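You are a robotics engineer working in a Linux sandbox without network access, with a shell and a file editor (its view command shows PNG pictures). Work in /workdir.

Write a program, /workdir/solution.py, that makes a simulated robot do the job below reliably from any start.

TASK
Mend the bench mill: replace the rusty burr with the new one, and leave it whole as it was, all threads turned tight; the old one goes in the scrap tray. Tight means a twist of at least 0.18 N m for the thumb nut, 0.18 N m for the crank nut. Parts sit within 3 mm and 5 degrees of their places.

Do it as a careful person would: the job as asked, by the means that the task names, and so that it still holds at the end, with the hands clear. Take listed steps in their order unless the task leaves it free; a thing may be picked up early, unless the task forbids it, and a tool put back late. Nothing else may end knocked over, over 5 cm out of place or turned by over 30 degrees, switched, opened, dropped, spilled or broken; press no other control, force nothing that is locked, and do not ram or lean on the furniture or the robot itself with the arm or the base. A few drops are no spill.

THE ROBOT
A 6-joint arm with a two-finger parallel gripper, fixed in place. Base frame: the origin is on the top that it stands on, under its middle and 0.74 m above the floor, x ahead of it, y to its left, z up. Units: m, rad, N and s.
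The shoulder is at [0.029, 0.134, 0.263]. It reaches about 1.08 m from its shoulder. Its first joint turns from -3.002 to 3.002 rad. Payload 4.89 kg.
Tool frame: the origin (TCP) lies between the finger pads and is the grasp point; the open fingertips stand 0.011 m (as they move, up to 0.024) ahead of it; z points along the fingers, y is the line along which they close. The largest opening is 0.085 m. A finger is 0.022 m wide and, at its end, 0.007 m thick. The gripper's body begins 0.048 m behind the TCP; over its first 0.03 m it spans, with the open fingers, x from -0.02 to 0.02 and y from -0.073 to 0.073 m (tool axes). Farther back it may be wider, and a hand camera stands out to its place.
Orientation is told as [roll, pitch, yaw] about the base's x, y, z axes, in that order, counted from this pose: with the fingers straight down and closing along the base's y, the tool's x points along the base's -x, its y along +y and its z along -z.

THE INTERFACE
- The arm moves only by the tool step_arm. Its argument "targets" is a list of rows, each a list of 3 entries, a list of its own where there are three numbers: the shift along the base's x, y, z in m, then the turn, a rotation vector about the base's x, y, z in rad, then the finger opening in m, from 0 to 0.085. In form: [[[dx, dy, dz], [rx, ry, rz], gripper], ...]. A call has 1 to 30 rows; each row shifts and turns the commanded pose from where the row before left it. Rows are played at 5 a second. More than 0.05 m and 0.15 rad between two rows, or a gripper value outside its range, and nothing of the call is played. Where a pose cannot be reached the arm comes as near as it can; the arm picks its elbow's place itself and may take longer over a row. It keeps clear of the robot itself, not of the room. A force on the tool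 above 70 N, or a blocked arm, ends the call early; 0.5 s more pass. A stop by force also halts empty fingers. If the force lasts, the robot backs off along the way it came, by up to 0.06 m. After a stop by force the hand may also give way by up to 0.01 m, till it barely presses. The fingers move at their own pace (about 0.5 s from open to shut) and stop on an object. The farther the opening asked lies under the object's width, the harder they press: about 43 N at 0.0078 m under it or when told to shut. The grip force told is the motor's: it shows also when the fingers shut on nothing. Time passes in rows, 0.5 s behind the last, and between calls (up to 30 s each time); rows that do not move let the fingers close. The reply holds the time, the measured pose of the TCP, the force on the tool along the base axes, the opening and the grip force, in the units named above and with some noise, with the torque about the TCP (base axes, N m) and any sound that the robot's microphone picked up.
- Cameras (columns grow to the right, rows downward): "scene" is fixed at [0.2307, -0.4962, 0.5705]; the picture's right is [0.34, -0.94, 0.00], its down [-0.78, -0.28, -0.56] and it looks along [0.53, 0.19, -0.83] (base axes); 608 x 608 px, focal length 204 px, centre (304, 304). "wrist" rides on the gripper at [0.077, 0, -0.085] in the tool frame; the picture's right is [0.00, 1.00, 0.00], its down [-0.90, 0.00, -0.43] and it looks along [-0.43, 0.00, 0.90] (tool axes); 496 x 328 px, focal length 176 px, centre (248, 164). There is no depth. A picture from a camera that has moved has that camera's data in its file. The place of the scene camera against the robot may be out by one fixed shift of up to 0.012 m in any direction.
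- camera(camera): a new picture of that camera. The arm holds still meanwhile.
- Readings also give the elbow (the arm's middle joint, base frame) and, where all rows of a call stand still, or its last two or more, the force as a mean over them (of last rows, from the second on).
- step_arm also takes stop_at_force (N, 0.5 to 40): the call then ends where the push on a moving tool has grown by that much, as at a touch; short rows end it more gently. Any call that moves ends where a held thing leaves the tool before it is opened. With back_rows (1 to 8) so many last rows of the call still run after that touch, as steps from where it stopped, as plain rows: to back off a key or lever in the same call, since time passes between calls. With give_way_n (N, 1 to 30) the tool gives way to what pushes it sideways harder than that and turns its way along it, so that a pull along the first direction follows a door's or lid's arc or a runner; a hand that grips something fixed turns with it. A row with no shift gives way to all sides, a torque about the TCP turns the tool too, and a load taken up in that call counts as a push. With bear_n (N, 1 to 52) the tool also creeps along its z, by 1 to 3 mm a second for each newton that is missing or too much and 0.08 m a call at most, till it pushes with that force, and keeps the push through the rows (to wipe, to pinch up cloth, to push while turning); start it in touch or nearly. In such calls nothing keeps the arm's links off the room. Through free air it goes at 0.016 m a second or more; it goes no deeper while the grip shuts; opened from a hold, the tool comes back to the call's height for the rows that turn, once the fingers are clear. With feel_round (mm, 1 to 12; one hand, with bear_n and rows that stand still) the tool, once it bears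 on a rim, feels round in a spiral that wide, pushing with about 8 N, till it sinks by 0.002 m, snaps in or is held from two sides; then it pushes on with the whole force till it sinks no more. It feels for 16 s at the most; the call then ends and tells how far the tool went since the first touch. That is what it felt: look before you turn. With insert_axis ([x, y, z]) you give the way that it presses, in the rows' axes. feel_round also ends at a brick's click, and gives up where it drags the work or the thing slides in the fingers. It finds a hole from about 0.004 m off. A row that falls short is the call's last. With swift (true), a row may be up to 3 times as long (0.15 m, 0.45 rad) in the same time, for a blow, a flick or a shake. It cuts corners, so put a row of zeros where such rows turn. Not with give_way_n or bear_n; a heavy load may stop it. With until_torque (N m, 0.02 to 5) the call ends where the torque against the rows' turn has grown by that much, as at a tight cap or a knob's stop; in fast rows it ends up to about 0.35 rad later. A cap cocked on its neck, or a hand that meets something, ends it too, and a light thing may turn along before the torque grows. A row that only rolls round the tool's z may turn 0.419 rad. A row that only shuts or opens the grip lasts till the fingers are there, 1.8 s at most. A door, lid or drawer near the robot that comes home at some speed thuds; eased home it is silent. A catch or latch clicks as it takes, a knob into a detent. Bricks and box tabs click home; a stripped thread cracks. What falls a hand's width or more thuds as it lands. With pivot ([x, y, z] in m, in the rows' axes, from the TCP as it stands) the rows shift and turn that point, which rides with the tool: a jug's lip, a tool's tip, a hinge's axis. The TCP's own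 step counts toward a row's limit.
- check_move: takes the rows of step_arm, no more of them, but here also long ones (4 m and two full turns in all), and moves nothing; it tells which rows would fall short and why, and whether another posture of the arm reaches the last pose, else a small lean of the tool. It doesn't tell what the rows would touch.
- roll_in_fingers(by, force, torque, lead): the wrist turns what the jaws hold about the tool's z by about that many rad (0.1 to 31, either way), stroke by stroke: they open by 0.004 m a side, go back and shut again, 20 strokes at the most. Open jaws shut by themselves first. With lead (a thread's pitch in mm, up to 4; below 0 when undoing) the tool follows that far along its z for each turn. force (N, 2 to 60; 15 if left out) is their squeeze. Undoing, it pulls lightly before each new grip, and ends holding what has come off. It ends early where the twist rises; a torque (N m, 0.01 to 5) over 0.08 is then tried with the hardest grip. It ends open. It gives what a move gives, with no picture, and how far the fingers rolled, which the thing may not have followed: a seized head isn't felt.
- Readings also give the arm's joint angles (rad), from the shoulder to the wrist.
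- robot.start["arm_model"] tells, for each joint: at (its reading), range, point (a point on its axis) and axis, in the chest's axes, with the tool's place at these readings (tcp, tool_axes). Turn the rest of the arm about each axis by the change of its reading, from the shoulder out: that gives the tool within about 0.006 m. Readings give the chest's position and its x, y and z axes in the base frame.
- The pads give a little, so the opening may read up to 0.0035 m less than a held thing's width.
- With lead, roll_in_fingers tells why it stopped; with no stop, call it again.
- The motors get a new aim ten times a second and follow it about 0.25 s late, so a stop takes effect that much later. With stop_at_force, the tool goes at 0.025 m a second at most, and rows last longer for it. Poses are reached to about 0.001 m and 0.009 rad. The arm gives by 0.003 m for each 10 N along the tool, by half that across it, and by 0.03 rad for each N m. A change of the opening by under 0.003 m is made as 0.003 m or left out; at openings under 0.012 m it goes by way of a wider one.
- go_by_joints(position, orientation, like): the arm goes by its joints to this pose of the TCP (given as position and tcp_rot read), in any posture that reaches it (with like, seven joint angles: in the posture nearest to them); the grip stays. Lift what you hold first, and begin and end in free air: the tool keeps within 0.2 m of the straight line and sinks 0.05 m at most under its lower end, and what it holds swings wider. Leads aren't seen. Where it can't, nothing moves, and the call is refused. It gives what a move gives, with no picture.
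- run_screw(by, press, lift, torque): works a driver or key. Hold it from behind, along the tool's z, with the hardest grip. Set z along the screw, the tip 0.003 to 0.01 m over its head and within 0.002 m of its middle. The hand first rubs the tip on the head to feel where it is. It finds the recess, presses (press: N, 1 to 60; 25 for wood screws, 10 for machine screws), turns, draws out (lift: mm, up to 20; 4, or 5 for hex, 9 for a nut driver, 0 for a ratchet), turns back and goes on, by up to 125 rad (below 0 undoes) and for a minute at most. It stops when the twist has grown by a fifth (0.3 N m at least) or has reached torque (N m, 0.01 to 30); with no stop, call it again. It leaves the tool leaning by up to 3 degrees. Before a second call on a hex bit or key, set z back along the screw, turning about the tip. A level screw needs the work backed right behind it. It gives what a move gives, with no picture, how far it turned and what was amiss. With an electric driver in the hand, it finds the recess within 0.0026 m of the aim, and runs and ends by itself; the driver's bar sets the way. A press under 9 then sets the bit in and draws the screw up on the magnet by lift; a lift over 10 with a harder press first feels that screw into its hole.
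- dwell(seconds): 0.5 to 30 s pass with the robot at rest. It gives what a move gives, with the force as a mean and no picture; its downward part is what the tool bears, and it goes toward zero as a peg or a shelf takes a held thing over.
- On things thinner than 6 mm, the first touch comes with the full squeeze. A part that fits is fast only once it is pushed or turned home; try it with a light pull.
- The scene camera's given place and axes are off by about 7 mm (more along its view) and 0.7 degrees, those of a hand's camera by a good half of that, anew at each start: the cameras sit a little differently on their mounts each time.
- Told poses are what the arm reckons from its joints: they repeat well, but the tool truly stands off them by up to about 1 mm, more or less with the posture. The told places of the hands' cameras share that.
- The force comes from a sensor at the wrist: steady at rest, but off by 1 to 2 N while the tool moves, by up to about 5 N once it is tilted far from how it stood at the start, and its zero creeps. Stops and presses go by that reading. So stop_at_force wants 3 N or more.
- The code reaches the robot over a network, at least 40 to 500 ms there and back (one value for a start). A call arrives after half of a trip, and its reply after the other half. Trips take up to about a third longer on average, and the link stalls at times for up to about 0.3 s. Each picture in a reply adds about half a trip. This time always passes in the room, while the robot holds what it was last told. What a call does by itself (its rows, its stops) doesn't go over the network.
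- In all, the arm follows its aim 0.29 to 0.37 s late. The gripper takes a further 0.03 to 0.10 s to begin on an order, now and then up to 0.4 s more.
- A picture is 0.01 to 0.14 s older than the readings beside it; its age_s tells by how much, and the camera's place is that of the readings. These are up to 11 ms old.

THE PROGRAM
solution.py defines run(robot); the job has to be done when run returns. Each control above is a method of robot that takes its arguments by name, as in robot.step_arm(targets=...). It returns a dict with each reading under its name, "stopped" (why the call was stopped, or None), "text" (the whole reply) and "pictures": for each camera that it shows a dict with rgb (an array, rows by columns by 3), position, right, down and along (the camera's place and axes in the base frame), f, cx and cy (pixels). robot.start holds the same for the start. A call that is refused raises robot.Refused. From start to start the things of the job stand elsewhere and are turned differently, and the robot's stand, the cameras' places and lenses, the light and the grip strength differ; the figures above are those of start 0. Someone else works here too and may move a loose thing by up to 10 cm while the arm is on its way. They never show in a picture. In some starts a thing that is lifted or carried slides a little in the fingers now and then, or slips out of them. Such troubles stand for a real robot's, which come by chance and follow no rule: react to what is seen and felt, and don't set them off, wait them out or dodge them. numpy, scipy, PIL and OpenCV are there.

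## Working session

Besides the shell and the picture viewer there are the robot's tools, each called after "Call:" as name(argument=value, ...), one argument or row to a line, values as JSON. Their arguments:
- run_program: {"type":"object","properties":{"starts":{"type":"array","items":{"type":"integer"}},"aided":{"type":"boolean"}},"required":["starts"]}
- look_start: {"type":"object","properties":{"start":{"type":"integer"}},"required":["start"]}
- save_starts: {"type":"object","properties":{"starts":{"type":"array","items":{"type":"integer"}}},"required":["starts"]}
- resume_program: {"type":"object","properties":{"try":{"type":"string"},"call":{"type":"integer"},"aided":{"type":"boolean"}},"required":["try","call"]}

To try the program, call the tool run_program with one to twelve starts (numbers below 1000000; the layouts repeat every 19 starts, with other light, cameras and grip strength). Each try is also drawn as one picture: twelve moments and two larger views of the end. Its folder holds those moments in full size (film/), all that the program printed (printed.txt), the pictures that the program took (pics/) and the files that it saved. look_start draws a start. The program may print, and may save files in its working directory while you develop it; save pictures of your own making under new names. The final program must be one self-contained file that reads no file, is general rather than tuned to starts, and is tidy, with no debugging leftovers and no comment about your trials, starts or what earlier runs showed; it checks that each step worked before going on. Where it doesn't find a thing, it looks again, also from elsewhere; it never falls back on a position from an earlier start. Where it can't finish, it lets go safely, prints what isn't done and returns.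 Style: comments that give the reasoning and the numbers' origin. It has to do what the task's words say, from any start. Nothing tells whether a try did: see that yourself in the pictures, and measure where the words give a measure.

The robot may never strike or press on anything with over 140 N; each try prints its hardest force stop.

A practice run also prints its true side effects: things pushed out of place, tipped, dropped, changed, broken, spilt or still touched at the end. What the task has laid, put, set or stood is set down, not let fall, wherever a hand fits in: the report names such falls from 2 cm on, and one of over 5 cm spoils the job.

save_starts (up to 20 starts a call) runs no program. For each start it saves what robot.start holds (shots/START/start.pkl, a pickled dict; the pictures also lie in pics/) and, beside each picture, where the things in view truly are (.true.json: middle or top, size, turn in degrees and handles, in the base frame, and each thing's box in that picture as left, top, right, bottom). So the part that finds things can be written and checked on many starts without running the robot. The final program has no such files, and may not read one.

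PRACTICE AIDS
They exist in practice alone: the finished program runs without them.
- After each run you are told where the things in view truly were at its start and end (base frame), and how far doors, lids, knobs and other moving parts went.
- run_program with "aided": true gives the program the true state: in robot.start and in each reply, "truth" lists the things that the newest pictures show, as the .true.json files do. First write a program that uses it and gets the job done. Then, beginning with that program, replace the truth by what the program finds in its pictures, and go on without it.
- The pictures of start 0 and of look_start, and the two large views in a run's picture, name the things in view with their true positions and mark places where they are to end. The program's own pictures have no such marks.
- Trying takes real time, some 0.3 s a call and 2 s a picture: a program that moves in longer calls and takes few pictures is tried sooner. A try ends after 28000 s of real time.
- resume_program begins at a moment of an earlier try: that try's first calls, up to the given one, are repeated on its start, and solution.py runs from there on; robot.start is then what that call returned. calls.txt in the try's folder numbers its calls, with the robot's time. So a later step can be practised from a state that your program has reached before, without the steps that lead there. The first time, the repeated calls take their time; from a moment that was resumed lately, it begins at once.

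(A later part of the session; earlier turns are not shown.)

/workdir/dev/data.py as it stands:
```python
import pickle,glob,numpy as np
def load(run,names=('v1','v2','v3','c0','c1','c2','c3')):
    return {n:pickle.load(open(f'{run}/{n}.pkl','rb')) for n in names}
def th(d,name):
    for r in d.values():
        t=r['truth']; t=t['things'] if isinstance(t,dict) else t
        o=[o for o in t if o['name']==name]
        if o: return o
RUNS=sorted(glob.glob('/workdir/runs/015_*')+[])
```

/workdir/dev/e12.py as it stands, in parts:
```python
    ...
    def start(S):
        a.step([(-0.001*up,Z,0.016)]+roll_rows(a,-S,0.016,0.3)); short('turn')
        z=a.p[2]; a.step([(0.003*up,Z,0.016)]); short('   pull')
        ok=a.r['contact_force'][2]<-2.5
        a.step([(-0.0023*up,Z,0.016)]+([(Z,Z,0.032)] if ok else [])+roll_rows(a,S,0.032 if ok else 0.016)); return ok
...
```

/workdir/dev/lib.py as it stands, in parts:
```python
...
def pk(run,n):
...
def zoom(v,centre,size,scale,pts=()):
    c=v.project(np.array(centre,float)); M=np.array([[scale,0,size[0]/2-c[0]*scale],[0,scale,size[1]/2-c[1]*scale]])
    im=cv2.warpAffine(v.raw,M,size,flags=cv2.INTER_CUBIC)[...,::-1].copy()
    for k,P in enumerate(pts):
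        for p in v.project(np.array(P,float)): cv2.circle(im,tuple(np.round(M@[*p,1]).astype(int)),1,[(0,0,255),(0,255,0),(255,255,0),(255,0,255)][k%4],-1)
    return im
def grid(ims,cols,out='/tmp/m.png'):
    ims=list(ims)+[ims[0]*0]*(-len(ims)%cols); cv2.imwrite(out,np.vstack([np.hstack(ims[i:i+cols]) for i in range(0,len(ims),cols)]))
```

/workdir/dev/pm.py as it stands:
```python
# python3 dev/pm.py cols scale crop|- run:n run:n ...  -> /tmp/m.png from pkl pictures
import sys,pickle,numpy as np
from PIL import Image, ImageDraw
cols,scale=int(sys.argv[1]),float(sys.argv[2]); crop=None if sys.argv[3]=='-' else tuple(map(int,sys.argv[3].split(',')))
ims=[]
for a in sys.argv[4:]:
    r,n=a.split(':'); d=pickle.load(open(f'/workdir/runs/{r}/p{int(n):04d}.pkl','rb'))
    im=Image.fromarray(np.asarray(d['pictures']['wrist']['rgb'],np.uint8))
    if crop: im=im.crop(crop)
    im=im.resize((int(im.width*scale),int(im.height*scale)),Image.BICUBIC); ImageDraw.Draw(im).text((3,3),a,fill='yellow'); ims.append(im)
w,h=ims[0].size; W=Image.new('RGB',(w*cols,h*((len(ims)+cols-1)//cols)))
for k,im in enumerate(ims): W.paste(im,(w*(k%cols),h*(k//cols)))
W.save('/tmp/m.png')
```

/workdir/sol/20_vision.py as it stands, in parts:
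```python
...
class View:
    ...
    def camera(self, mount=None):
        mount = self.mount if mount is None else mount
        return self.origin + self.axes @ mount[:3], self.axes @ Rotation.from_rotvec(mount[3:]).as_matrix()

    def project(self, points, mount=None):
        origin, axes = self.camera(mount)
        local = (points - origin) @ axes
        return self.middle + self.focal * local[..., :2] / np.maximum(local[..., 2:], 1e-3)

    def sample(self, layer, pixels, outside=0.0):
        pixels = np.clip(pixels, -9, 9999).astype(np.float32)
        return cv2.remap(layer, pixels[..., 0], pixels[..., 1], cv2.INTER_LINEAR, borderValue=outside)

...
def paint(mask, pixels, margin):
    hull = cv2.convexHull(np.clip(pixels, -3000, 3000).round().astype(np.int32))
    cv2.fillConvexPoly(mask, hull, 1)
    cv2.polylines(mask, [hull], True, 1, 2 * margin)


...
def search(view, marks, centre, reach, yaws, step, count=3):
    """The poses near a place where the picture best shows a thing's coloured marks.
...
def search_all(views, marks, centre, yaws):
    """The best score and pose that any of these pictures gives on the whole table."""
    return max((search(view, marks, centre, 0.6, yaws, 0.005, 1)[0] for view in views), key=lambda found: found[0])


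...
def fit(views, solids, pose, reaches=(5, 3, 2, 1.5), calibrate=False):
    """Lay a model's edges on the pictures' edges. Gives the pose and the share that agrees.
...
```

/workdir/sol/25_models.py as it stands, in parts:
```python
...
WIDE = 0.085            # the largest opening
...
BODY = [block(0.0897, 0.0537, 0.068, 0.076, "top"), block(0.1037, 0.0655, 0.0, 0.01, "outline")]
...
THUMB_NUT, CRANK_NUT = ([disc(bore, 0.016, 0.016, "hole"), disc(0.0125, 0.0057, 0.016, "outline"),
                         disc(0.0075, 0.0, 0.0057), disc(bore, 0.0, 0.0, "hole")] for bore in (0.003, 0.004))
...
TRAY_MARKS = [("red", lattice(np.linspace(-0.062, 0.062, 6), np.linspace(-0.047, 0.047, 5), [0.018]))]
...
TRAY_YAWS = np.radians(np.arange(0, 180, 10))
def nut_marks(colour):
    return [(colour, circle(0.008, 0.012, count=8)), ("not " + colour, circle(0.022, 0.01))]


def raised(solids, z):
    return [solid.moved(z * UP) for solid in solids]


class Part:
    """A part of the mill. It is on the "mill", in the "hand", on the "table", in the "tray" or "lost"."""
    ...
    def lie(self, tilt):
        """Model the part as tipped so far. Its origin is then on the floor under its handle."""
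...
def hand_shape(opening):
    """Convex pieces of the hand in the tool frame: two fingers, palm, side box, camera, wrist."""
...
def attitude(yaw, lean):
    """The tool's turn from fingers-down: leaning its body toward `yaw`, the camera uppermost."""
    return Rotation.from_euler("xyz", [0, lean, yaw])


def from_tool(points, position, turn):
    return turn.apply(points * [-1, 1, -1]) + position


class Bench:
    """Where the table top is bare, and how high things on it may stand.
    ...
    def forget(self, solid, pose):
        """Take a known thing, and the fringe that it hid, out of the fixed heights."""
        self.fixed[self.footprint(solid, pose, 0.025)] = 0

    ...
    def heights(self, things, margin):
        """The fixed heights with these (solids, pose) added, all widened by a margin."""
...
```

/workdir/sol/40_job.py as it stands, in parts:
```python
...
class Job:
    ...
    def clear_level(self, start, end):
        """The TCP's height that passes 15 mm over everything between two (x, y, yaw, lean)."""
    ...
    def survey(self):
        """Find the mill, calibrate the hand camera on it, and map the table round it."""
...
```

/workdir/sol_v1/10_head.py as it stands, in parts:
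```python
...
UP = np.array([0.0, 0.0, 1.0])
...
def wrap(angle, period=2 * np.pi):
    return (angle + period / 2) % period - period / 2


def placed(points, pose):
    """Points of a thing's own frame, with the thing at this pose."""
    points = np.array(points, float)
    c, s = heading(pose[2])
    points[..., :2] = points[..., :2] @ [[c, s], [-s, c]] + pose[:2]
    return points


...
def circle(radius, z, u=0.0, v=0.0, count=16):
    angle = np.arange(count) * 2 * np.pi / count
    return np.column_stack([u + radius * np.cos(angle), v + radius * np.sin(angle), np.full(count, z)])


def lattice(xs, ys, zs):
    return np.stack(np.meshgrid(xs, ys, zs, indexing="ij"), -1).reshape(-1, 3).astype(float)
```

View /workdir/runs/027_start100/film.png

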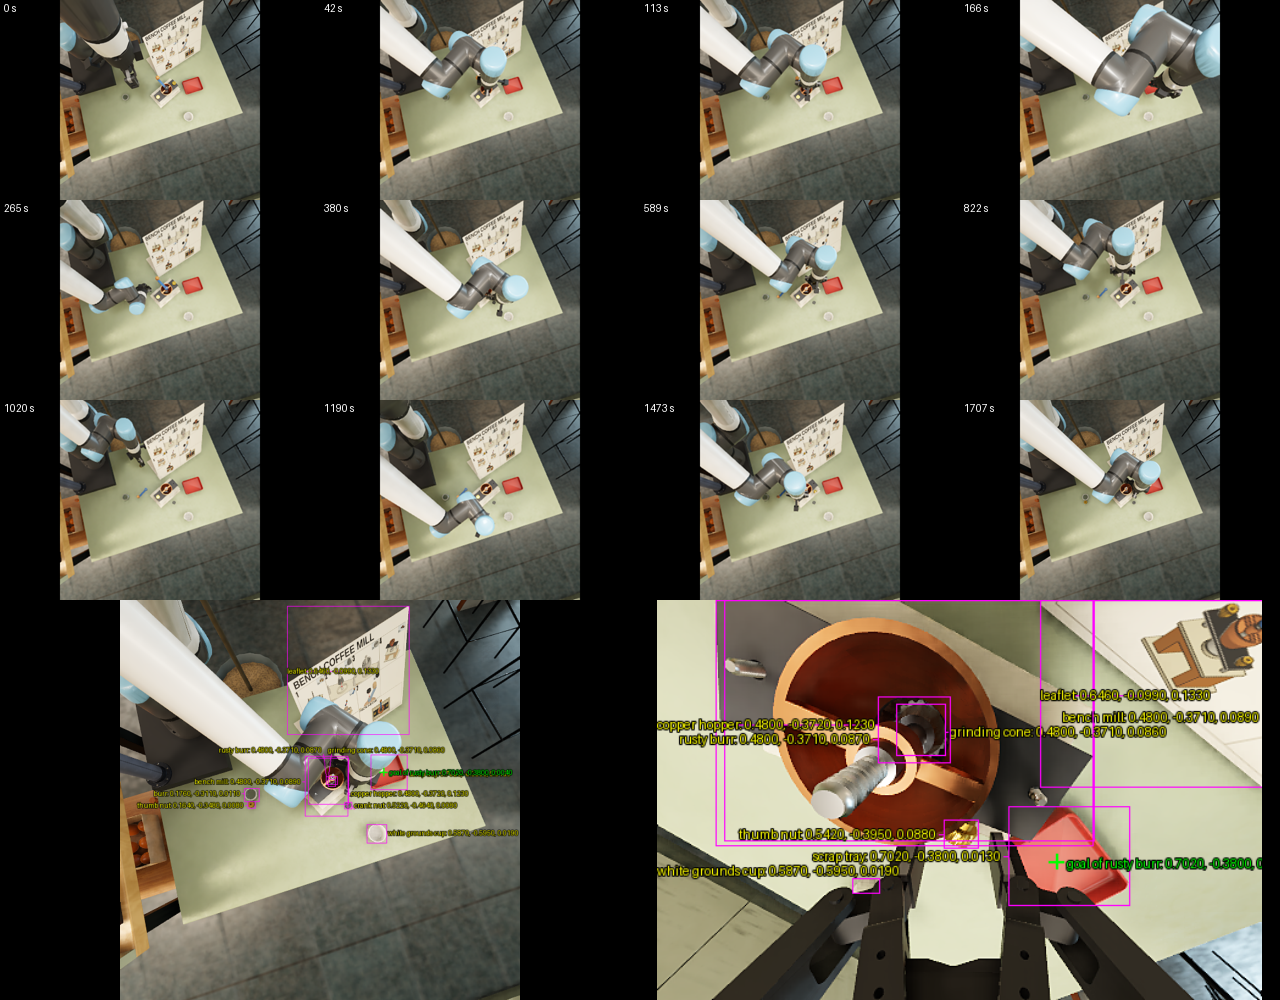

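```bash
cd /workdir && grep -o "^#[0-9]* PIC\|('leaflet'[^)]*)" runs/027_start100/trace.txt | grep -B1 leaflet | tr '\n' ' '; echo; cat > /tmp/d.py <<'E'
exec(open('/workdir/dev/lib.py').read())
import re
def job(run):
    T=open(f'/workdir/runs/{run}/trace.txt').read()
    ns=[int(x) for x in re.findall(r'#(\d+) PIC survey',T)]; nxt=int(re.search(r'#(\d+) PIC hover',T)[1])
    views=[pk(run,n) for n in ns]; m=pk(run,nxt).mount
    for v in views: v.mount=m
    class A(_Arm):
        def __init__(s,r): s.pivot=np.array([0.0,0.0]); s.aim=np.array([.5,-.3,.3]); s.yaw=s.lean=0; s.now={'position':[.6,.26,.35]}
        def reaches(s,*a): return True
    global Arm; Arm=A
    j=Job(None); p=[float(x) for x in re.findall(r'fit survey.*-> \[([^\]]*)\]',T)[-1].split()]
    j.mill=np.array([p[0]/1e3,p[1]/1e3,np.radians(p[2])])
    j.bench=Bench(views,j.mill[:2]); j.bench.forget(BODY[1],j.mill); j.views=views
    j.tray=search_all(views, TRAY_MARKS, j.mill, TRAY_YAWS)[1]
    return j
_Arm=Arm
def showmap(j,H,pts=(),s=5):
    im=cv2.resize(cv2.applyColorMap((H/0.3*255).astype(np.uint8),cv2.COLORMAP_JET),None,fx=s,fy=s,interpolation=0)
    for p in pts:
        c=((np.array(p[:2])-j.bench.corner)/0.01+.5)*s; cv2.circle(im,(int(c[1]),int(c[0])),2,(255,255,255),-1)
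    return im[::-1,::-1]
E
cat /tmp/d.py >> dev/lib.py; sed -i '/^exec(open(.\/workdir\/dev\/lib.py/d' dev/lib.py
cat > /tmp/e.py <<'E'
exec(open('/workdir/dev/lib.py').read())
j=job('027_start100')
H=j.heights(0.0)
pts=from_tool(np.vstack(hand_shape(WIDE)[:2]),np.array([.3785,-.0545,.223]),attitude(-2.38,0))
print(j.clear_level((.3869,-.0077,-1.873,0),(.36,-.093,-2.7,0)))
a=showmap(j,H,pts); v=pk('027_start100',580); b=cv2.resize(v.raw[...,::-1],(1058,700))
cv2.imwrite('/tmp/m.png',np.hstack([a,b]))
E
python3 /tmp/e.py
```

```text
#2 PIC ('leaflet', [0.645, -0.078, 0.133], 17.0, 0) -- #329 PIC ('leaflet', [0.644, -0.078, 0.133], 16.0, 0) -- #523 PIC ('leaflet', [0.638, -0.061, 0.133], 15.0, 0) -- #580 PIC ('leaflet', [0.638, -0.06, 0.133], 15.0, 0) #587 PIC ('leaflet', [0.646, -0.099, 0.133], 18.0, 0) 
0.1107
```

View /tmp/m.png

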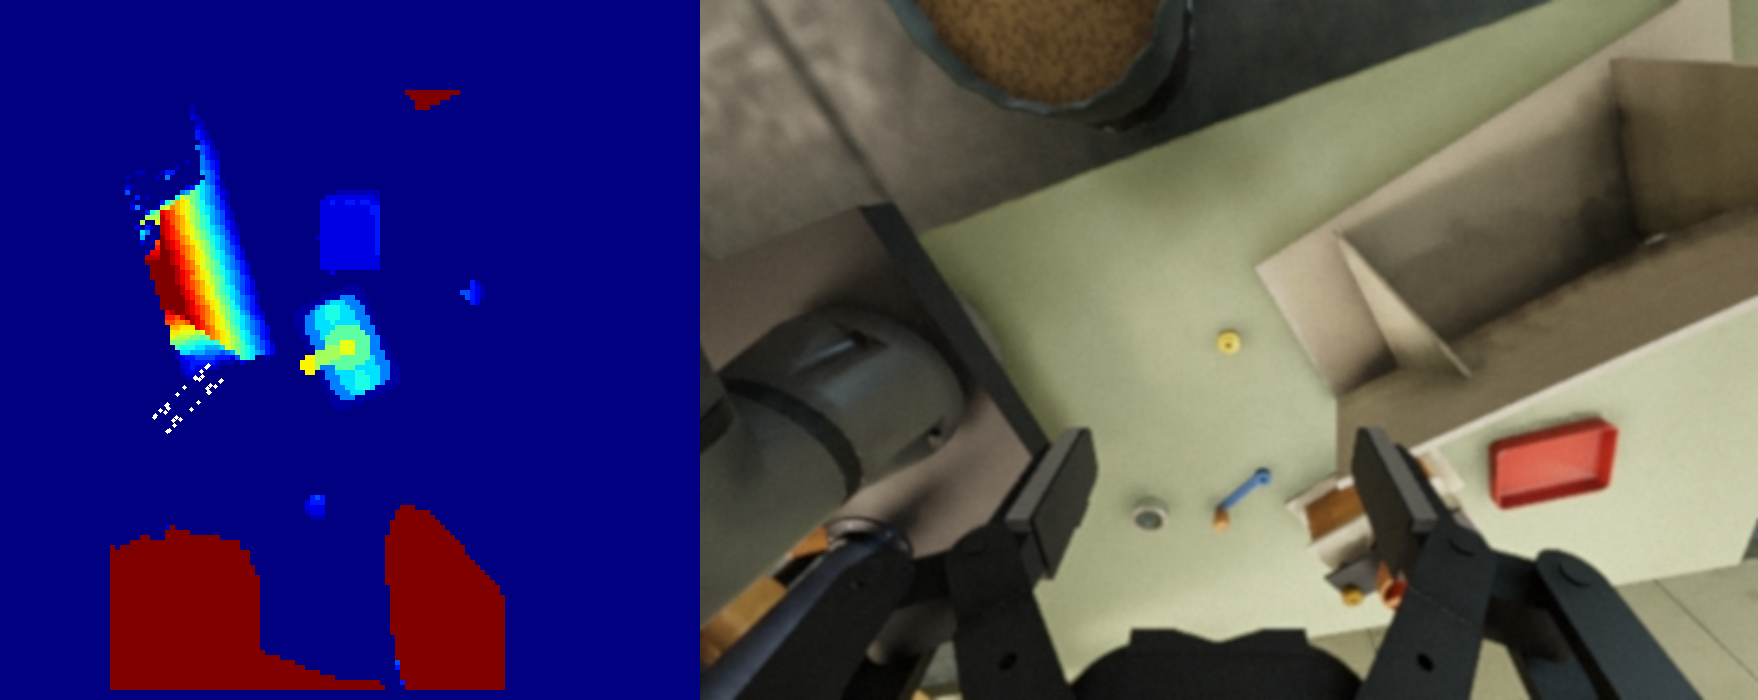

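```bash
cd /workdir && python3 - <<'E'
import pickle
d=pickle.load(open('shots/0/start.pkl','rb')); print(d['arm_model']['range'])
E
sed -n 243,252p runs/027_start101/trace.txt | cut -c1-200; grep -n 'PIC look_at' runs/027_start101/trace.txt | sed -n 5,10p | cut -c1-100
cat > /tmp/e.py <<'E'
exec(open('/workdir/dev/lib.py').read())
C=[('027_start100',613,(0.361,-0.094)),('027_start100',633,(0.361,-0.092)),('027_start101',805,(.3305,-.206)),('027_start101',854,(.4011,-.0555)),('027_start101',875,(.4129,-.0607)),('027_start101',897,(.4191,-.0543)),('027_start101',917,(.4171,-.0545)),('027_start101',940,(.4179,-.0569))]
ims=[]
for run,n,c in C:
    for k in (n-4,n-2,n):
        v=pk(run,k); c3=np.append(c,0.012); d=np.linalg.norm(v.camera()[0]-c3)
        ims.append(zoom(v,c3,(200,200),d/176*200/0.045))
grid(ims,6)
E
python3 /tmp/e.py
```

```text
[[-2.96706, 2.96706], [-1.65806, 1.95477], [0.0, 0.0], [0.03491, 2.86234], [-1.15192, 4.76475], [-2.96706, 2.96706], [-3.05433, 3.05433]]
#296 431.1 go<travel [ 578.8 -298.5  219.2] [0.0, -0.005, 1.396] F [-0.5, -0.5, 0.8] Mz 0.01 w 0.0239 j1 -0.749    
#297 435.9 go<travel [ 456.5 -427.5  200.1] [0.0, -0.007, 0.517] F [-0.4, -0.4, 0.6] Mz 0.01 w 0.0239 j1 -1.058    
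@@ throw crank nut 0.2 0
#298 437.2  [ 456.5 -427.5  200.1] [0.0, -0.007, 0.517] F [-0.1, -0.5, 0.6] Mz 0.01 w 0.0502 j1 -1.058    
#299 438.4  [ 456.5 -427.5  200.1] [0.0, -0.007, 0.517] F [-0.2, -0.4, 0.4] Mz 0.01 w 0.0502 j1 -1.058    
!! TROUBLE the crank nut thrown
#300 439.8 go<go_height [ 456.5 -427.7  250.1] [-0.001, -0.007, 0.517] F [-0.3, -0.1, 0.2] Mz -0.03 w 0.0502 j1 -1.058    
== take_off crank nut
#301 446.4 go<travel [ 523.2 -365.8  300.1] [0.002, -0.005, -2.391] F [-0.5, -1.0, 1.6] Mz 0.0 w 0.0851 j1 -0.895    
#302 PIC look_at<lookouts
252:#302 PIC look_at<lookouts
326:#329 PIC look_at<lookouts
399:#355 PIC look_at<lookouts
429:#366 PIC look_at<lookouts
434:#368 PIC look_at<lookouts
467:#381 PIC look_at<lookouts
```

View /tmp/m.png

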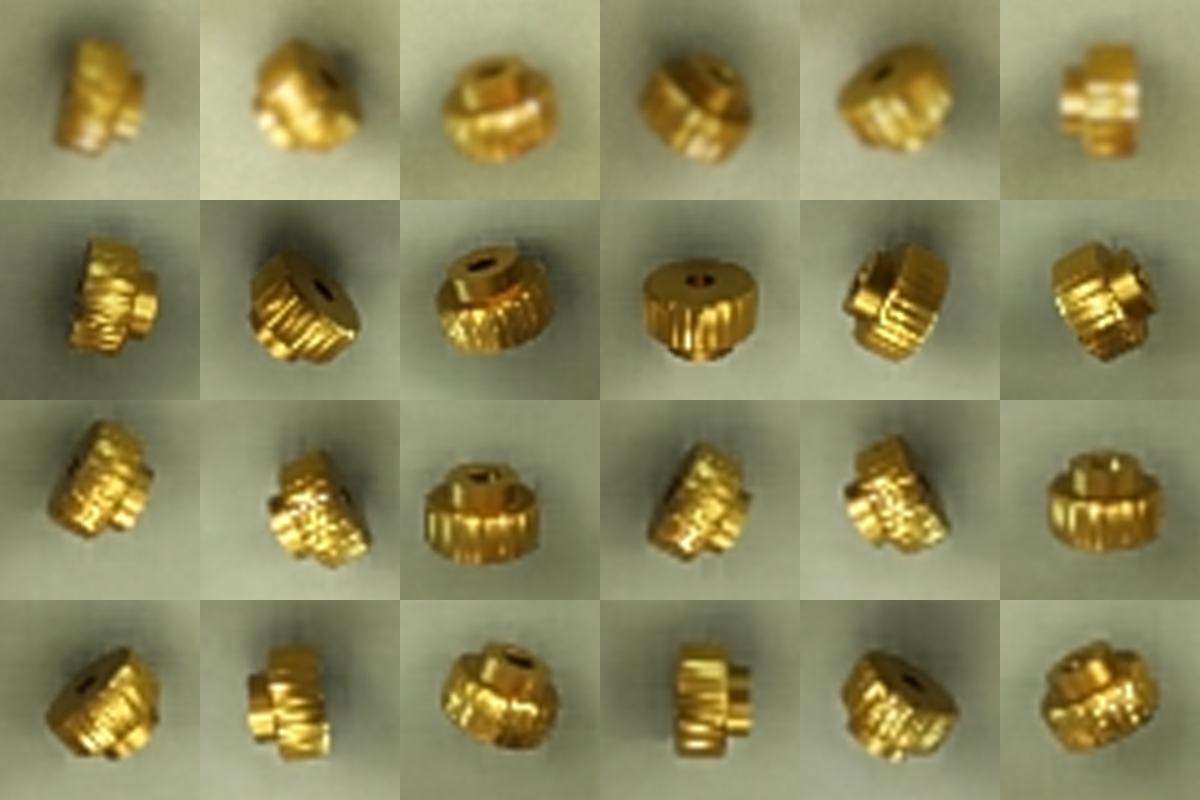

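```bash
cd /workdir && cat > /tmp/e.py <<'E'
exec(open('/workdir/dev/lib.py').read())
import re,time
D=[]
for run in ('026_start100','026_start101','027_start100','027_start101'):
    last=None
    for l in open(f'/workdir/runs/{run}/trace.txt'):
        m=re.match(r'@@ examine #(\d+) (crank nut|thumb nut|crank) floor (\S+) (\w+) tilt (\S+) \[([^\]]*)\].*truth (.*)',l)
        if not m: continue
        n=int(m[1])
        try: pos=pickle.load(open(f'/workdir/runs/{run}/p{n:04d}.pkl','rb'))['arm']['position']; pickle.load(open(f'/workdir/runs/{run}/p{n-4:04d}.pkl','rb'))
        except Exception: continue
        t=[t for t in eval(m[7]) if np.hypot(t[0][0]-pos[0],t[0][1]-pos[1])<(0.06 if m[2]=='crank' else 0.025)]
        key=(m[2],np.round(pos[:2],2).tolist(),t[0][2] if t else None,m[3])
        if key in [d[-1] for d in D if d[0]==run]: continue
        D.append((run,n,m[2],float(m[3]),m[4],m[5],np.array(pos),t[0] if t else None,key))
pickle.dump(D,open('/tmp/D.pkl','wb')); print(len(D))
E
python3 /tmp/e.py
cat > /tmp/f.py <<'E'
exec(open('/workdir/dev/lib.py').read())
D=pickle.load(open('/tmp/D.pkl','rb'))
def contrast(views,part,solids,pose):
    out=[]
    for view in views:
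        mask=np.zeros(view.hidden.shape,np.uint8)
        for solid in solids: paint(mask,view.project(placed(solid.corners,pose)),0)
        k=np.ones((3,3),np.uint8)
        inner=mask-cv2.erode(mask,k,iterations=3); outer=cv2.dilate(mask,k,iterations=2)-mask
        col=view.maps[part.marks[0][0]]; ok=view.hidden==0
        a,b=col[(inner>0)&ok],col[(outer>0)&ok]
        out.append(a.mean()-b.mean() if len(a) and len(b) else 0)
    return np.mean(out)
for run,n,name,floor,ok,tl,pos,t,_ in D[int(sys.argv[1])::2]:
    if name=='crank': continue
    V=[pk(run,k) for k in (n-4,n-2,n)]
    p=Part(name,THUMB_NUT if name=='thumb nut' else CRANK_NUT,nut_marks('brass' if name=='thumb nut' else 'dark'),(0,0,0),0.025,0.0265,stroke=1,tilts=(50,90,180),handle=(0,0,0.011))
    marks=[(c,q+floor*UP) for c,q in p.marks]
    f=[search(v,marks,pos,0.02,[0],0.002,1)[0] for v in V]; f=[x for x in f if x[0]>0.65]
    if not f: continue
    c=np.mean([x[1] for x in f],0); res=[]
    for tilt in p.tilts:
        p.lie(tilt); S=raised(p.solids,floor)
        G=[c+a*UP for a in (np.radians(np.arange(0,360,30)) if p.on_side else [0])]
        R=[fit(V,S,g,(4,2,1.5)) for g in G]
        R=[(a,contrast(V,p,S,q),q) for q,a in R]
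        res.append((max(R,key=lambda r:r[0]),max(R,key=lambda r:r[1]),max(R,key=lambda r:r[1]+r[0])))
    def best(k,key): 
        i=np.argmax([key(r[k]) for r in res]); s=sorted([key(r[k]) for r in res]); return '%3d %4d %.2f(%.2f)'%(np.degrees(p.tilts[i]),wrap(res[i][k][2][2])*57.3,s[-1],s[-2])
    print(run[2:3]+run[-1],'%4d'%n,name[:5],'fl%3d'%(floor*1e3),'z%3d'%(pos[2]*1e3),len(f),'| A',best(0,lambda r:r[0]),'| C',best(1,lambda r:r[1]),'| S',best(2,lambda r:r[0]+r[1]),'| T',t and (t[2],round(wrap(t[1]+90,360))))
E
(python3 /tmp/f.py 0 > /tmp/o0 & python3 /tmp/f.py 1 > /tmp/o1; wait); sort /tmp/o0 /tmp/o1
```

```text
115
60   71 crank fl  0 z 79 3 | A 180    0 0.87(0.61) | C  50   -1 0.52(0.42) | S 180    0 1.29(1.01) | T (180, -178)
60  290 crank fl  0 z 79 3 | A 180    0 0.90(0.59) | C  50 -123 0.55(0.53) | S 180    0 1.43(1.01) | T (180, -178)
60  309 crank fl  0 z 79 3 | A  90   31 0.80(0.45) | C  90   31 0.44(0.40) | S  90   31 1.23(0.85) | T (90, -149)
60  328 crank fl  0 z 79 3 | A   0    0 1.00(0.67) | C   0    0 0.60(0.56) | S   0    0 1.60(1.00) | T (0, -125)
60  349 crank fl104 z216 3 | A  90   24 0.39(0.22) | C  90   24 0.20(0.18) | S  90   24 0.59(0.36) | T None
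60  357 crank fl 76 z191 3 | A  90  -65 0.54(0.30) | C  90  -65 0.22(0.18) | S  90  -65 0.76(0.42) | T None
60  365 crank fl104 z203 3 | A  90  111 0.45(0.22) | C  90  116 0.23(0.20) | S  90  111 0.65(0.42) | T None
60  812 thumb fl  0 z141 3 | A  90   28 0.66(0.64) | C   0    0 0.77(0.74) | S   0    0 1.39(1.36) | T (153, -34)
60  943 thumb fl  0 z232 2 | A  90   97 0.66(0.52) | C  90  179 0.28(0.27) | S  90   97 0.89(0.79) | T None
60  958 thumb fl  0 z231 2 | A  90 -129 0.70(0.52) | C  90   28 0.28(0.26) | S  90 -129 0.95(0.77) | T None
61   72 crank fl  0 z166 3 | A  90  150 0.64(0.63) | C  50  -62 0.40(0.38) | S  90 -127 1.02(0.98) | T (151, -71)
61   92 crank fl  0 z 80 3 | A 180    0 0.87(0.59) | C  50   -3 0.52(0.39) | S 180    0 1.26(1.00) | T (180, -132)
61  113 crank fl  0 z 79 3 | A 180    0 0.87(0.59) | C  50    6 0.54(0.41) | S 180    0 1.25(0.99) | T None
61  153 crank fl  0 z 79 3 | A 180    0 0.94(0.60) | C  50   -7 0.49(0.45) | S 180    0 1.39(0.99) | T (180, -109)
61  174 crank fl  0 z 80 3 | A 180    0 0.94(0.60) | C 180    0 0.45(0.42) | S 180    0 1.40(1.00) | T None
61  216 crank fl  0 z 80 3 | A 180    0 0.89(0.61) | C  50  -97 0.46(0.44) | S 180    0 1.33(0.99) | T (180, -81)
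61  303 crank fl  0 z 80 3 | A 180    0 0.95(0.60) | C 180    0 0.43(0.39) | S 180    0 1.39(0.99) | T None
61 1093 crank fl  0 z 80 3 | A 180    0 0.92(0.58) | C  50   -4 0.51(0.47) | S 180    0 1.39(0.99) | T (180, -108)
61 1336 crank fl  0 z 95 3 | A 180    0 0.96(0.64) | C  50   -1 0.57(0.45) | S 180    0 1.42(1.05) | T None
61 1403 crank fl  0 z 79 3 | A 180    0 0.77(0.56) | C  50  -59 0.47(0.43) | S 180    0 1.20(0.93) | T None
61 1411 crank fl 76 z216 3 | A  90 -144 0.49(0.36) | C  90 -144 0.19(0.18) | S  90 -144 0.68(0.47) | T None
61 1419 crank fl 10 z216 2 | A  90   68 0.55(0.45) | C  90  133 0.24(0.20) | S  90   68 0.70(0.62) | T None
61 1432 crank fl  0 z 80 3 | A 180    0 0.89(0.59) | C  50    3 0.53(0.41) | S 180    0 1.30(0.98) | T None
61 1451 crank fl  0 z 79 3 | A  90   90 0.76(0.50) | C   0    0 0.43(0.43) | S  90   90 1.19(0.85) | T (90, -90)
61 1475 crank fl  0 z 80 3 | A  90   74 0.75(0.48) | C   0    0 0.40(0.39) | S  90   74 1.13(0.84) | T (90, -107)
61 1494 crank fl  0 z 79 3 | A   0    0 0.91(0.58) | C   0    0 0.43(0.40) | S   0    0 1.34(0.94) | T (0, -84)
61 1515 crank fl 10 z187 3 | A  90  156 0.42(0.33) | C  90  158 0.20(0.11) | S  90  158 0.62(0.41) | T None
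61 1523 crank fl 10 z216 2 | A  90 -112 0.57(0.42) | C  90   48 0.23(0.20) | S  90 -112 0.76(0.59) | T None
61 1533 crank fl104 z202 3 | A  90  -72 0.39(0.21) | C  50  117 0.18(0.17) | S  90  -72 0.51(0.36) | T None
61 1541 crank fl 76 z203 3 | A  90  156 0.31(0.22) | C  90   25 0.25(0.21) | S  90  156 0.51(0.42) | T None
61 1549 crank fl 10 z216 2 | A  90   64 0.59(0.45) | C  90 -117 0.21(0.18) | S  90   64 0.79(0.61) | T None
61 1562 crank fl104 z203 3 | A  90  -74 0.29(0.22) | C  90   53 0.16(0.15) | S  90  -74 0.44(0.32) | T None
61 1570 crank fl 76 z203 3 | A  90  -64 0.24(0.18) | C  50  -89 0.11(0.09) | S  90  -64 0.31(0.29) | T None
61 1588 crank fl104 z216 3 | A  90   66 0.47(0.28) | C  90   66 0.19(0.19) | S  90   66 0.67(0.46) | T None
61 1608 crank fl  0 z 79 3 | A  90   76 0.42(0.37) | C  90  177 0.19(0.14) | S  90   76 0.53(0.48) | T None
61 1616 crank fl 10 z216 3 | A  90 -126 0.61(0.47) | C 180    0 0.10(0.10) | S  90 -126 0.65(0.56) | T None
61 1637 crank fl 76 z203 3 | A  90  -68 0.32(0.19) | C  50  -72 0.12(0.11) | S  90  -68 0.40(0.32) | T None
61 1663 crank fl  0 z165 2 | A  90  145 0.45(0.41) | C  50  178 0.11(0.10) | S  90  145 0.54(0.44) | T None
61 1673 crank fl  0 z 79 3 | A  90  -10 0.38(0.36) | C  90  151 0.20(0.16) | S  90  -25 0.54(0.47) | T None
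61 1681 crank fl  0 z100 3 | A  50  148 0.39(0.35) | C  90  150 0.12(0.11) | S  50  134 0.48(0.43) | T None
61 1699 crank fl 76 z187 3 | A  90  159 0.41(0.31) | C  50  129 0.20(0.19) | S  90  162 0.57(0.50) | T None
61 1709 crank fl  0 z325 3 | A  90  107 0.80(0.78) | C  50 -106 0.63(0.62) | S  50  -96 1.41(1.25) | T (52, 66)
61 1721 crank fl104 z216 3 | A  90 -108 0.44(0.30) | C  90 -112 0.15(0.14) | S  90 -108 0.58(0.36) | T None
61 1749 crank fl 76 z166 3 | A  90    4 0.49(0.39) | C  90 -150 0.12(0.10) | S  90  -24 0.55(0.46) | T None
61 2141 thumb fl  0 z129 3 | A  50   38 0.89(0.67) | C  50   41 0.86(0.77) | S  50   41 1.75(1.37) | T (52, 56)
61 2160 thumb fl  0 z129 3 | A   0    0 0.98(0.75) | C   0    0 0.83(0.74) | S   0    0 1.80(1.40) | T (0, 61)
61 2181 thumb fl  0 z100 3 | A 180    0 0.92(0.63) | C 180    0 0.80(0.53) | S 180    0 1.72(1.16) | T (180, -127)
70   71 crank fl  0 z101 3 | A 180    0 1.00(0.72) | C  50   17 0.53(0.47) | S 180    0 1.47(1.16) | T (180, 130)
70  226 crank fl  0 z166 3 | A 180    0 0.93(0.73) | C 180    0 0.71(0.65) | S 180    0 1.64(1.38) | T None
70  246 crank fl  0 z167 3 | A  90   77 0.69(0.48) | C  50   86 0.57(0.57) | S  90   76 1.25(1.05) | T (90, 77)
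70  265 crank fl  0 z166 3 | A   0    0 0.96(0.81) | C   0    0 0.73(0.72) | S   0    0 1.69(1.42) | T (0, 10)
70  286 crank fl  0 z165 3 | A   0    0 1.00(0.80) | C   0    0 0.62(0.61) | S   0    0 1.62(1.32) | T (0, -36)
70  417 thumb fl  0 z218 3 | A   0    0 0.90(0.77) | C   0    0 0.67(0.66) | S   0    0 1.57(1.38) | T (0, 102)
70  441 thumb fl  0 z219 3 | A   0    0 0.88(0.74) | C   0    0 0.65(0.63) | S   0    0 1.53(1.34) | T (0, 102)
70  540 thumb fl  0 z126 3 | A 180    0 0.99(0.64) | C 180    0 0.80(0.62) | S 180    0 1.79(1.26) | T (180, 109)
70  594 thumb fl  0 z 81 3 | A 180    0 0.91(0.59) | C 180    0 0.70(0.53) | S 180    0 1.62(1.12) | T (180, 102)
70  613 thumb fl  0 z 79 3 | A  90   84 0.60(0.59) | C  50 -100 0.62(0.60) | S  90   84 1.20(1.14) | T (90, 91)
70  790 thumb fl  0 z 79 3 | A  90  141 0.74(0.56) | C  90  141 0.71(0.60) | S  90  141 1.45(1.15) | T (90, 140)
70  809 thumb fl  0 z 79 3 | A   0    0 0.96(0.64) | C   0    0 0.71(0.53) | S   0    0 1.67(1.10) | T (0, 118)
70  838 thumb fl 76 z203 3 | A  50 -168 0.63(0.62) | C  90  -55 0.59(0.49) | S  90  121 1.12(1.08) | T (90, 109)
70  853 thumb fl 76 z203 3 | A  90   -7 0.61(0.56) | C  90  -66 0.68(0.49) | S  90  -66 1.16(1.03) | T (90, 109)
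70  961 thumb fl  0 z 79 3 | A  90   -7 0.46(0.36) | C  90   37 0.30(0.18) | S  90   93 0.63(0.52) | T None
70  984 thumb fl 76 z203 3 | A  90  -71 0.66(0.54) | C  90  -82 0.62(0.49) | S  90  -71 1.24(0.97) | T (90, 109)
71   73 crank fl  0 z122 3 | A 180    0 1.00(0.71) | C 180    0 0.59(0.56) | S 180    0 1.59(1.20) | T (180, -172)
71  248 crank fl  0 z 79 3 | A 180    0 0.97(0.63) | C  50  -90 0.50(0.48) | S 180    0 1.45(1.00) | T None
71  268 crank fl  0 z 79 3 | A  90  163 0.90(0.51) | C  50  148 0.47(0.47) | S  90  165 1.37(0.98) | T (90, 165)
71  287 crank fl  0 z 79 3 | A   0    0 0.96(0.60) | C   0    0 0.55(0.50) | S   0    0 1.51(1.02) | T (0, 140)
71  318 crank fl  0 z166 3 | A  90  154 0.56(0.30) | C  90  154 0.30(0.24) | S  90  154 0.86(0.50) | T None
71  326 crank fl104 z203 3 | A  90 -114 0.40(0.27) | C  90 -114 0.20(0.16) | S  90 -114 0.60(0.41) | T None
71  336 crank fl  0 z 79 3 | A  90   -6 0.36(0.28) | C  90 -144 0.20(0.19) | S  90   -6 0.50(0.44) | T None
71  344 crank fl104 z203 3 | A  90  -92 0.27(0.25) | C  90 -107 0.23(0.18) | S  90 -107 0.47(0.40) | T None
71  352 crank fl 76 z165 3 | A  90  -22 0.33(0.24) | C  50   33 0.15(0.14) | S  90  -22 0.40(0.39) | T None
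71  363 crank fl104 z203 3 | A  90 -116 0.48(0.29) | C  90   66 0.20(0.18) | S  90 -116 0.66(0.43) | T None
71  375 crank fl  0 z165 1 | A  90  -65 0.32(0.30) | C  90  125 0.10(0.09) | S  90  -65 0.36(0.35) | T None
71  388 crank fl  0 z 80 3 | A  90 -120 0.45(0.31) | C  90  -31 0.21(0.20) | S  90 -120 0.60(0.49) | T None
71  396 crank fl  0 z165 3 | A  90  159 0.52(0.29) | C  90  156 0.29(0.21) | S  90  156 0.77(0.48) | T None
71  404 crank fl104 z203 3 | A  90 -110 0.32(0.27) | C  90 -110 0.24(0.17) | S  90 -110 0.57(0.38) | T None
71  437 crank fl104 z216 3 | A  90 -113 0.47(0.23) | C  90 -115 0.16(0.14) | S  90 -113 0.61(0.34) | T None
71  476 crank fl104 z203 3 | A  90  -91 0.29(0.27) | C  90 -110 0.24(0.17) | S  90 -110 0.50(0.42) | T None
71  484 crank fl  0 z216 2 | A  90 -110 0.49(0.43) | C  90   66 0.23(0.18) | S  90   66 0.71(0.59) | T None
71  654 thumb fl  0 z129 3 | A  90   13 0.77(0.65) | C  90 -170 0.68(0.52) | S  90 -170 1.39(1.09) | T None
71  670 thumb fl 76 z203 2 | A  90  -38 0.34(0.26) | C  90 -175 0.11(0.05) | S  90  -38 0.37(0.29) | T None
71  678 thumb fl  0 z129 3 | A  90  -92 0.58(0.58) | C  50 -176 0.28(0.21) | S  50 -113 0.78(0.76) | T None
71  693 thumb fl  0 z129 3 | A  50 -159 0.63(0.58) | C  90  -99 0.29(0.28) | S  50  155 0.84(0.81) | T None
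71  786 thumb fl  0 z 80 3 | A 180    0 0.90(0.61) | C 180    0 0.76(0.57) | S 180    0 1.66(1.18) | T None
71  805 thumb fl  0 z 80 3 | A  90   88 0.65(0.59) | C  90   88 0.62(0.58) | S  90   88 1.27(1.15) | T None
71  854 thumb fl  0 z 81 3 | A  90   27 0.83(0.62) | C  90   27 0.86(0.64) | S  90   27 1.69(1.18) | T None
71  875 thumb fl  0 z112 3 | A  90 -112 0.70(0.67) | C  90 -112 0.65(0.58) | S  90 -112 1.35(1.22) | T None
```

```bash
cd /workdir && cat > /tmp/f.py <<'E'
exec(open('/workdir/dev/lib.py').read())
D=pickle.load(open('/tmp/D.pkl','rb'))
def likeness(views,colour,solids,pose,shrink):
    out=[]
    for view in views:
        outline=[view.project(placed(solid.corners,pose)) for solid in solids]
        low,high=np.vstack(outline).min(0)-3,np.vstack(outline).max(0)+3
        pixels=lattice(np.arange(low[0],high[0],.25),np.arange(low[1],high[1],.25),[0])[:,:2].reshape(len(np.arange(low[0],high[0],.25)),-1,2)
        mask=np.zeros(pixels.shape[:2],np.uint8)
        for o in outline: paint(mask,(o-low)[:,::-1]*4,0)
        if shrink: mask=cv2.erode(mask,cv2.getStructuringElement(cv2.MORPH_ELLIPSE,(2*shrink+1,)*2))
        seen=view.sample(view.maps[colour],pixels)
        out.append(np.minimum(seen,mask).sum()/np.maximum(seen,mask).sum())
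    return np.mean(out)
for run,n,name,floor,ok,tl,pos,t,_ in D[int(sys.argv[1])::2]:
    if name=='crank' or (run,n) in [('026_start101',k) for k in (113,153,174,216,303,1093,1336)]: continue
    if t is None and ok=='False' and n%3: continue
    V=[pk(run,k) for k in (n-4,n-2,n)]
    col='brass' if name=='thumb nut' else 'dark'
    p=Part(name,THUMB_NUT if name=='thumb nut' else CRANK_NUT,nut_marks(col),(0,0,0),0.025,0.0265,stroke=1,tilts=(50,90,180),handle=(0,0,0.011))
    marks=[(c,q+floor*UP) for c,q in p.marks]
    f=[search(v,marks,pos,0.02,[0],0.002,1)[0] for v in V]; f=[x for x in f if x[0]>0.65]
    if not f: continue
    c=np.mean([x[1] for x in f],0); R=[]
    for tilt in p.tilts:
        p.lie(tilt); S=raised(p.solids,floor)
        for g in [c+a*UP for a in (np.radians(np.arange(0,360,30)) if p.on_side else [0])]:
            q,a=fit(V,S,g,(4,2,1.5)); R.append((tilt,q,a,[likeness(V,col,S,q,s) for s in (0,3,5)]))
    def best(key):
        b=max(R,key=key); o=max([key(r) for r in R if r[0]!=b[0] or abs(wrap(r[1][2]-b[1][2]))>0.5]); return '%3d %4d %.2f(%+.2f)'%(np.degrees(b[0]),wrap(b[1][2])*57.3*(0<b[0]<3),key(b),key(b)-o)
    print(run[2:3]+run[-1],'%4d'%n,name[:5],'z%3d'%(pos[2]*1e3),'|',best(lambda r:r[2]),'|',best(lambda r:r[3][0]),'|',best(lambda r:r[3][1]),'|',best(lambda r:r[3][2]),'|',best(lambda r:r[2]+3*r[3][1]),'| T',t and (t[2],round(wrap(t[1]+90,360))))
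E
(python3 /tmp/f.py 0 > /tmp/o0 & python3 /tmp/f.py 1 > /tmp/o1; wait); sort /tmp/o0 /tmp/o1
```

```text
60   71 crank z 79 | 180    0 0.87(+0.26) |  50   -1 0.75(+0.01) |   0    0 0.75(+0.01) |   0    0 0.76(+0.04) | 180    0 2.94(+0.07) | T (180, -178)
60  290 crank z 79 | 180    0 0.90(+0.32) | 180    0 0.76(+0.00) |   0    0 0.77(+0.04) |   0    0 0.76(+0.06) | 180    0 3.02(+0.14) | T (180, -178)
60  309 crank z 79 |  90   31 0.80(+0.22) |  90   51 0.68(+0.04) |  90   51 0.68(+0.04) |  90   51 0.66(+0.04) |  90   31 2.68(+0.36) | T (90, -149)
60  328 crank z 79 |   0    0 1.00(+0.33) |   0    0 0.79(+0.01) |   0    0 0.74(+0.00) |   0    0 0.71(+0.01) |   0    0 3.23(+0.60) | T (0, -125)
60  357 crank z191 |  90  -65 0.54(+0.06) |  50 -177 0.45(+0.00) |  50 -177 0.42(+0.02) |  50 -177 0.39(+0.02) |  90  -65 1.73(+0.14) | T None
60  812 thumb z141 |  90   28 0.66(+0.02) |   0    0 0.86(+0.04) |   0    0 0.79(+0.05) |   0    0 0.71(+0.04) |   0    0 2.98(+0.12) | T (153, -34)
60  943 thumb z232 |  90   97 0.66(+0.08) |  90  179 0.36(+0.05) |  90  179 0.41(+0.05) |  90  179 0.41(+0.04) |  90  179 1.75(+0.08) | T None
60  958 thumb z231 |  90 -129 0.70(+0.05) |  90 -179 0.35(+0.03) |  90 -179 0.40(+0.04) |  90  152 0.42(+0.04) |  90 -145 1.69(+0.00) | T None
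61   72 crank z166 |  90  150 0.64(+0.00) |   0    0 0.63(+0.01) | 180    0 0.55(+0.00) |   0    0 0.51(+0.01) |   0    0 2.25(+0.02) | T (151, -71)
61   92 crank z 80 | 180    0 0.87(+0.28) |  50   -3 0.73(+0.00) |   0    0 0.72(+0.03) |   0    0 0.69(+0.05) | 180    0 2.87(+0.13) | T (180, -132)
61 1419 crank z216 |  90   68 0.55(+0.08) |  90  133 0.33(+0.01) |  50  128 0.30(+0.00) |  50  128 0.28(+0.01) |  50  155 1.31(+0.02) | T None
61 1432 crank z 80 | 180    0 0.89(+0.30) |  50    3 0.75(+0.01) |   0    0 0.73(+0.02) |   0    0 0.70(+0.04) | 180    0 2.90(+0.13) | T None
61 1451 crank z 79 |  90   90 0.76(+0.22) |   0    0 0.72(+0.03) |   0    0 0.68(+0.03) |   0    0 0.64(+0.02) |  90   90 2.56(+0.11) | T (90, -90)
61 1475 crank z 80 |  90   74 0.75(+0.24) |   0    0 0.71(+0.03) |   0    0 0.66(+0.03) |   0    0 0.62(+0.03) |  90   74 2.47(+0.06) | T (90, -107)
61 1494 crank z 79 |   0    0 0.91(+0.33) |   0    0 0.73(+0.03) |   0    0 0.66(+0.02) |   0    0 0.62(+0.02) |   0    0 2.90(+0.47) | T (0, -84)
61 1515 crank z187 |  90  156 0.42(+0.00) |  50   63 0.44(+0.01) |  50   63 0.39(+0.01) |  50   63 0.36(+0.01) |  90  156 1.49(+0.03) | T None
61 1533 crank z202 |  90  -72 0.39(+0.14) |  90   25 0.50(+0.01) |  90   25 0.46(+0.01) |  90   25 0.42(+0.01) |  90   25 1.61(+0.07) | T None
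61 1549 crank z216 |  90   64 0.59(+0.09) |  90   64 0.32(+0.00) |  50 -118 0.29(+0.01) |  50 -118 0.27(+0.00) |  90   64 1.42(+0.12) | T None
61 1608 crank z 79 |  90   76 0.42(+0.05) |  50  -64 0.51(+0.01) |  50  -64 0.49(+0.01) |  50  -64 0.47(+0.00) |  50  -98 1.79(+0.05) | T None
61 1616 crank z216 |  90 -126 0.61(+0.13) | 180    0 0.35(+0.02) | 180    0 0.31(+0.01) | 180    0 0.28(+0.01) |  90 -126 1.38(+0.05) | T None
61 1709 crank z325 |  90  107 0.80(+0.01) |  50  -96 0.62(+0.01) |  50  -28 0.49(+0.00) |  50  -28 0.43(+0.01) |  50  -96 2.23(+0.09) | T (52, 66)
61 1749 crank z166 |  90    4 0.49(+0.05) |   0    0 0.41(+0.00) |   0    0 0.39(+0.01) |   0    0 0.37(+0.01) |  90  150 1.55(+0.07) | T None
61 2141 thumb z129 |  50   38 0.89(+0.22) |  50   38 0.89(+0.02) |   0    0 0.83(+0.01) |   0    0 0.76(+0.03) |  50   38 3.34(+0.25) | T (52, 56)
61 2160 thumb z129 |   0    0 0.98(+0.23) |   0    0 0.87(+0.05) |   0    0 0.81(+0.06) |   0    0 0.73(+0.04) |   0    0 3.40(+0.42) | T (0, 61)
61 2181 thumb z100 | 180    0 0.92(+0.29) | 180    0 0.82(+0.10) | 180    0 0.77(+0.06) | 180    0 0.71(+0.03) | 180    0 3.22(+0.48) | T (180, -127)
70   71 crank z101 | 180    0 1.00(+0.28) |  50   17 0.74(+0.00) |   0    0 0.75(+0.01) |   0    0 0.75(+0.03) | 180    0 3.07(+0.09) | T (180, 130)
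70  226 crank z166 | 180    0 0.93(+0.20) | 180    0 0.79(+0.01) |   0    0 0.71(+0.02) |   0    0 0.65(+0.03) | 180    0 3.03(+0.16) | T None
70  246 crank z167 |  90   77 0.69(+0.05) |  50 -125 0.72(+0.01) |  50 -125 0.69(+0.00) |  50  -26 0.65(+0.00) |  50 -125 2.49(+0.06) | T (90, 77)
70  265 crank z166 |   0    0 0.96(+0.15) |   0    0 0.80(+0.02) |   0    0 0.71(+0.03) |   0    0 0.63(+0.04) |   0    0 3.07(+0.29) | T (0, 10)
70  286 crank z165 |   0    0 1.00(+0.20) |  50   61 0.75(+0.00) |  50   61 0.70(+0.00) |   0    0 0.66(+0.01) |   0    0 3.11(+0.38) | T (0, -36)
70  417 thumb z218 |   0    0 0.90(+0.13) |   0    0 0.74(+0.02) |   0    0 0.62(+0.02) |   0    0 0.53(+0.02) |   0    0 2.75(+0.18) | T (0, 102)
70  441 thumb z219 |   0    0 0.88(+0.13) |   0    0 0.73(+0.02) |   0    0 0.61(+0.01) |   0    0 0.52(+0.01) |   0    0 2.70(+0.19) | T (0, 102)
70  540 thumb z126 | 180    0 0.99(+0.35) | 180    0 0.87(+0.08) | 180    0 0.80(+0.04) | 180    0 0.72(+0.01) | 180    0 3.39(+0.48) | T (180, 109)
70  594 thumb z 81 | 180    0 0.91(+0.32) | 180    0 0.79(+0.08) | 180    0 0.75(+0.06) | 180    0 0.70(+0.04) | 180    0 3.17(+0.51) | T (180, 102)
70  613 thumb z 79 |  90   84 0.60(+0.02) |  50 -110 0.79(+0.02) |   0    0 0.79(+0.00) |   0    0 0.78(+0.02) |   0    0 2.93(+0.03) | T (90, 91)
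70  790 thumb z 79 |  90  141 0.74(+0.15) |  90  141 0.81(+0.03) |  50  158 0.76(+0.00) |  50  158 0.73(+0.00) |  90  141 2.96(+0.13) | T (90, 140)
70  809 thumb z 79 |   0    0 0.96(+0.32) |   0    0 0.75(+0.07) |   0    0 0.68(+0.04) |   0    0 0.63(+0.02) |   0    0 3.01(+0.44) | T (0, 118)
70  838 thumb z203 |  50 -168 0.63(+0.01) |  90  -55 0.72(+0.01) |  50   40 0.71(+0.00) |  50   40 0.70(+0.00) |  50   40 2.68(+0.06) | T (90, 109)
70  853 thumb z203 |  90   -7 0.61(+0.04) |  90  -66 0.76(+0.05) |  90  -66 0.74(+0.01) |   0    0 0.71(+0.02) |  90  -66 2.69(+0.03) | T (90, 109)
70  984 thumb z203 |  90  -71 0.66(+0.04) |  90  -82 0.73(+0.06) |  90  -82 0.70(+0.02) |  50 -118 0.68(+0.01) |  90  -71 2.74(+0.20) | T (90, 109)
71   73 crank z122 | 180    0 1.00(+0.29) | 180    0 0.75(+0.01) |   0    0 0.72(+0.02) |   0    0 0.68(+0.03) | 180    0 3.02(+0.16) | T (180, -172)
71  248 crank z 79 | 180    0 0.97(+0.34) |  50  -90 0.75(+0.00) |   0    0 0.75(+0.03) |   0    0 0.73(+0.05) | 180    0 3.07(+0.20) | T None
71  268 crank z 79 |  90  163 0.90(+0.36) |   0    0 0.70(+0.00) |   0    0 0.68(+0.01) |   0    0 0.66(+0.00) |  90  165 2.85(+0.34) | T (90, 165)
71  287 crank z 79 |   0    0 0.96(+0.36) |   0    0 0.79(+0.02) |   0    0 0.74(+0.01) |   0    0 0.71(+0.02) |   0    0 3.19(+0.55) | T (0, 140)
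71  318 crank z166 |  90  154 0.56(+0.11) |  50  -29 0.51(+0.00) |  50  -29 0.47(+0.01) |  50  -29 0.44(+0.00) |  90  154 1.91(+0.13) | T None
71  336 crank z 79 |  90   -6 0.36(+0.03) |  50   34 0.53(+0.01) |  50   34 0.51(+0.01) |  50   34 0.48(+0.01) |  50  -66 1.72(+0.01) | T None
71  363 crank z203 |  90 -116 0.48(+0.10) |  50   64 0.52(+0.01) |  50   64 0.48(+0.01) |  50   64 0.45(+0.01) |  90 -116 1.80(+0.13) | T None
71  375 crank z165 |  90  -65 0.32(+0.02) |  50 -151 0.24(+0.01) |  50  178 0.21(+0.00) |  50  178 0.20(+0.01) |  50   23 0.90(+0.02) | T None
71  396 crank z165 |  90  159 0.52(+0.08) |  50  -29 0.48(+0.00) |  50  -29 0.45(+0.01) |  50  -29 0.41(+0.01) |  90  159 1.80(+0.09) | T None
71  654 thumb z129 |  90   13 0.77(+0.06) |  90 -170 0.73(+0.03) |  50 -148 0.69(+0.02) |  50 -148 0.66(+0.02) |  90 -170 2.74(+0.07) | T None
71  678 thumb z129 |  90  -92 0.58(+0.00) |  50 -176 0.57(+0.03) |  50 -176 0.52(+0.03) |  50 -176 0.47(+0.03) |  50 -113 2.00(+0.00) | T None
71  693 thumb z129 |  50 -159 0.63(+0.03) |  50  155 0.58(+0.02) |  50  155 0.52(+0.01) |  50  155 0.48(+0.00) |  50 -159 2.14(+0.02) | T None
71  786 thumb z 80 | 180    0 0.90(+0.29) | 180    0 0.83(+0.08) | 180    0 0.79(+0.05) | 180    0 0.73(+0.02) | 180    0 3.25(+0.45) | T None
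71  805 thumb z 80 |  90   88 0.65(+0.04) |  90   60 0.81(+0.02) |   0    0 0.79(+0.02) |   0    0 0.78(+0.04) |   0    0 2.94(+0.04) | T None
71  854 thumb z 81 |  90   27 0.83(+0.21) |  90   27 0.91(+0.09) |  90   27 0.84(+0.01) |   0    0 0.81(+0.01) |  90   27 3.36(+0.33) | T None
71  875 thumb z112 |  90 -112 0.70(+0.01) |  90 -112 0.79(+0.02) |   0    0 0.78(+0.00) |   0    0 0.76(+0.00) |  50  -40 2.93(+0.02) | T None
```

```bash
cd /workdir && python3 dev/pm.py 2 1.5 - 027_start101:302 027_start101:355 027_start101:366 027_start101:368
```

```text
(no output)
```

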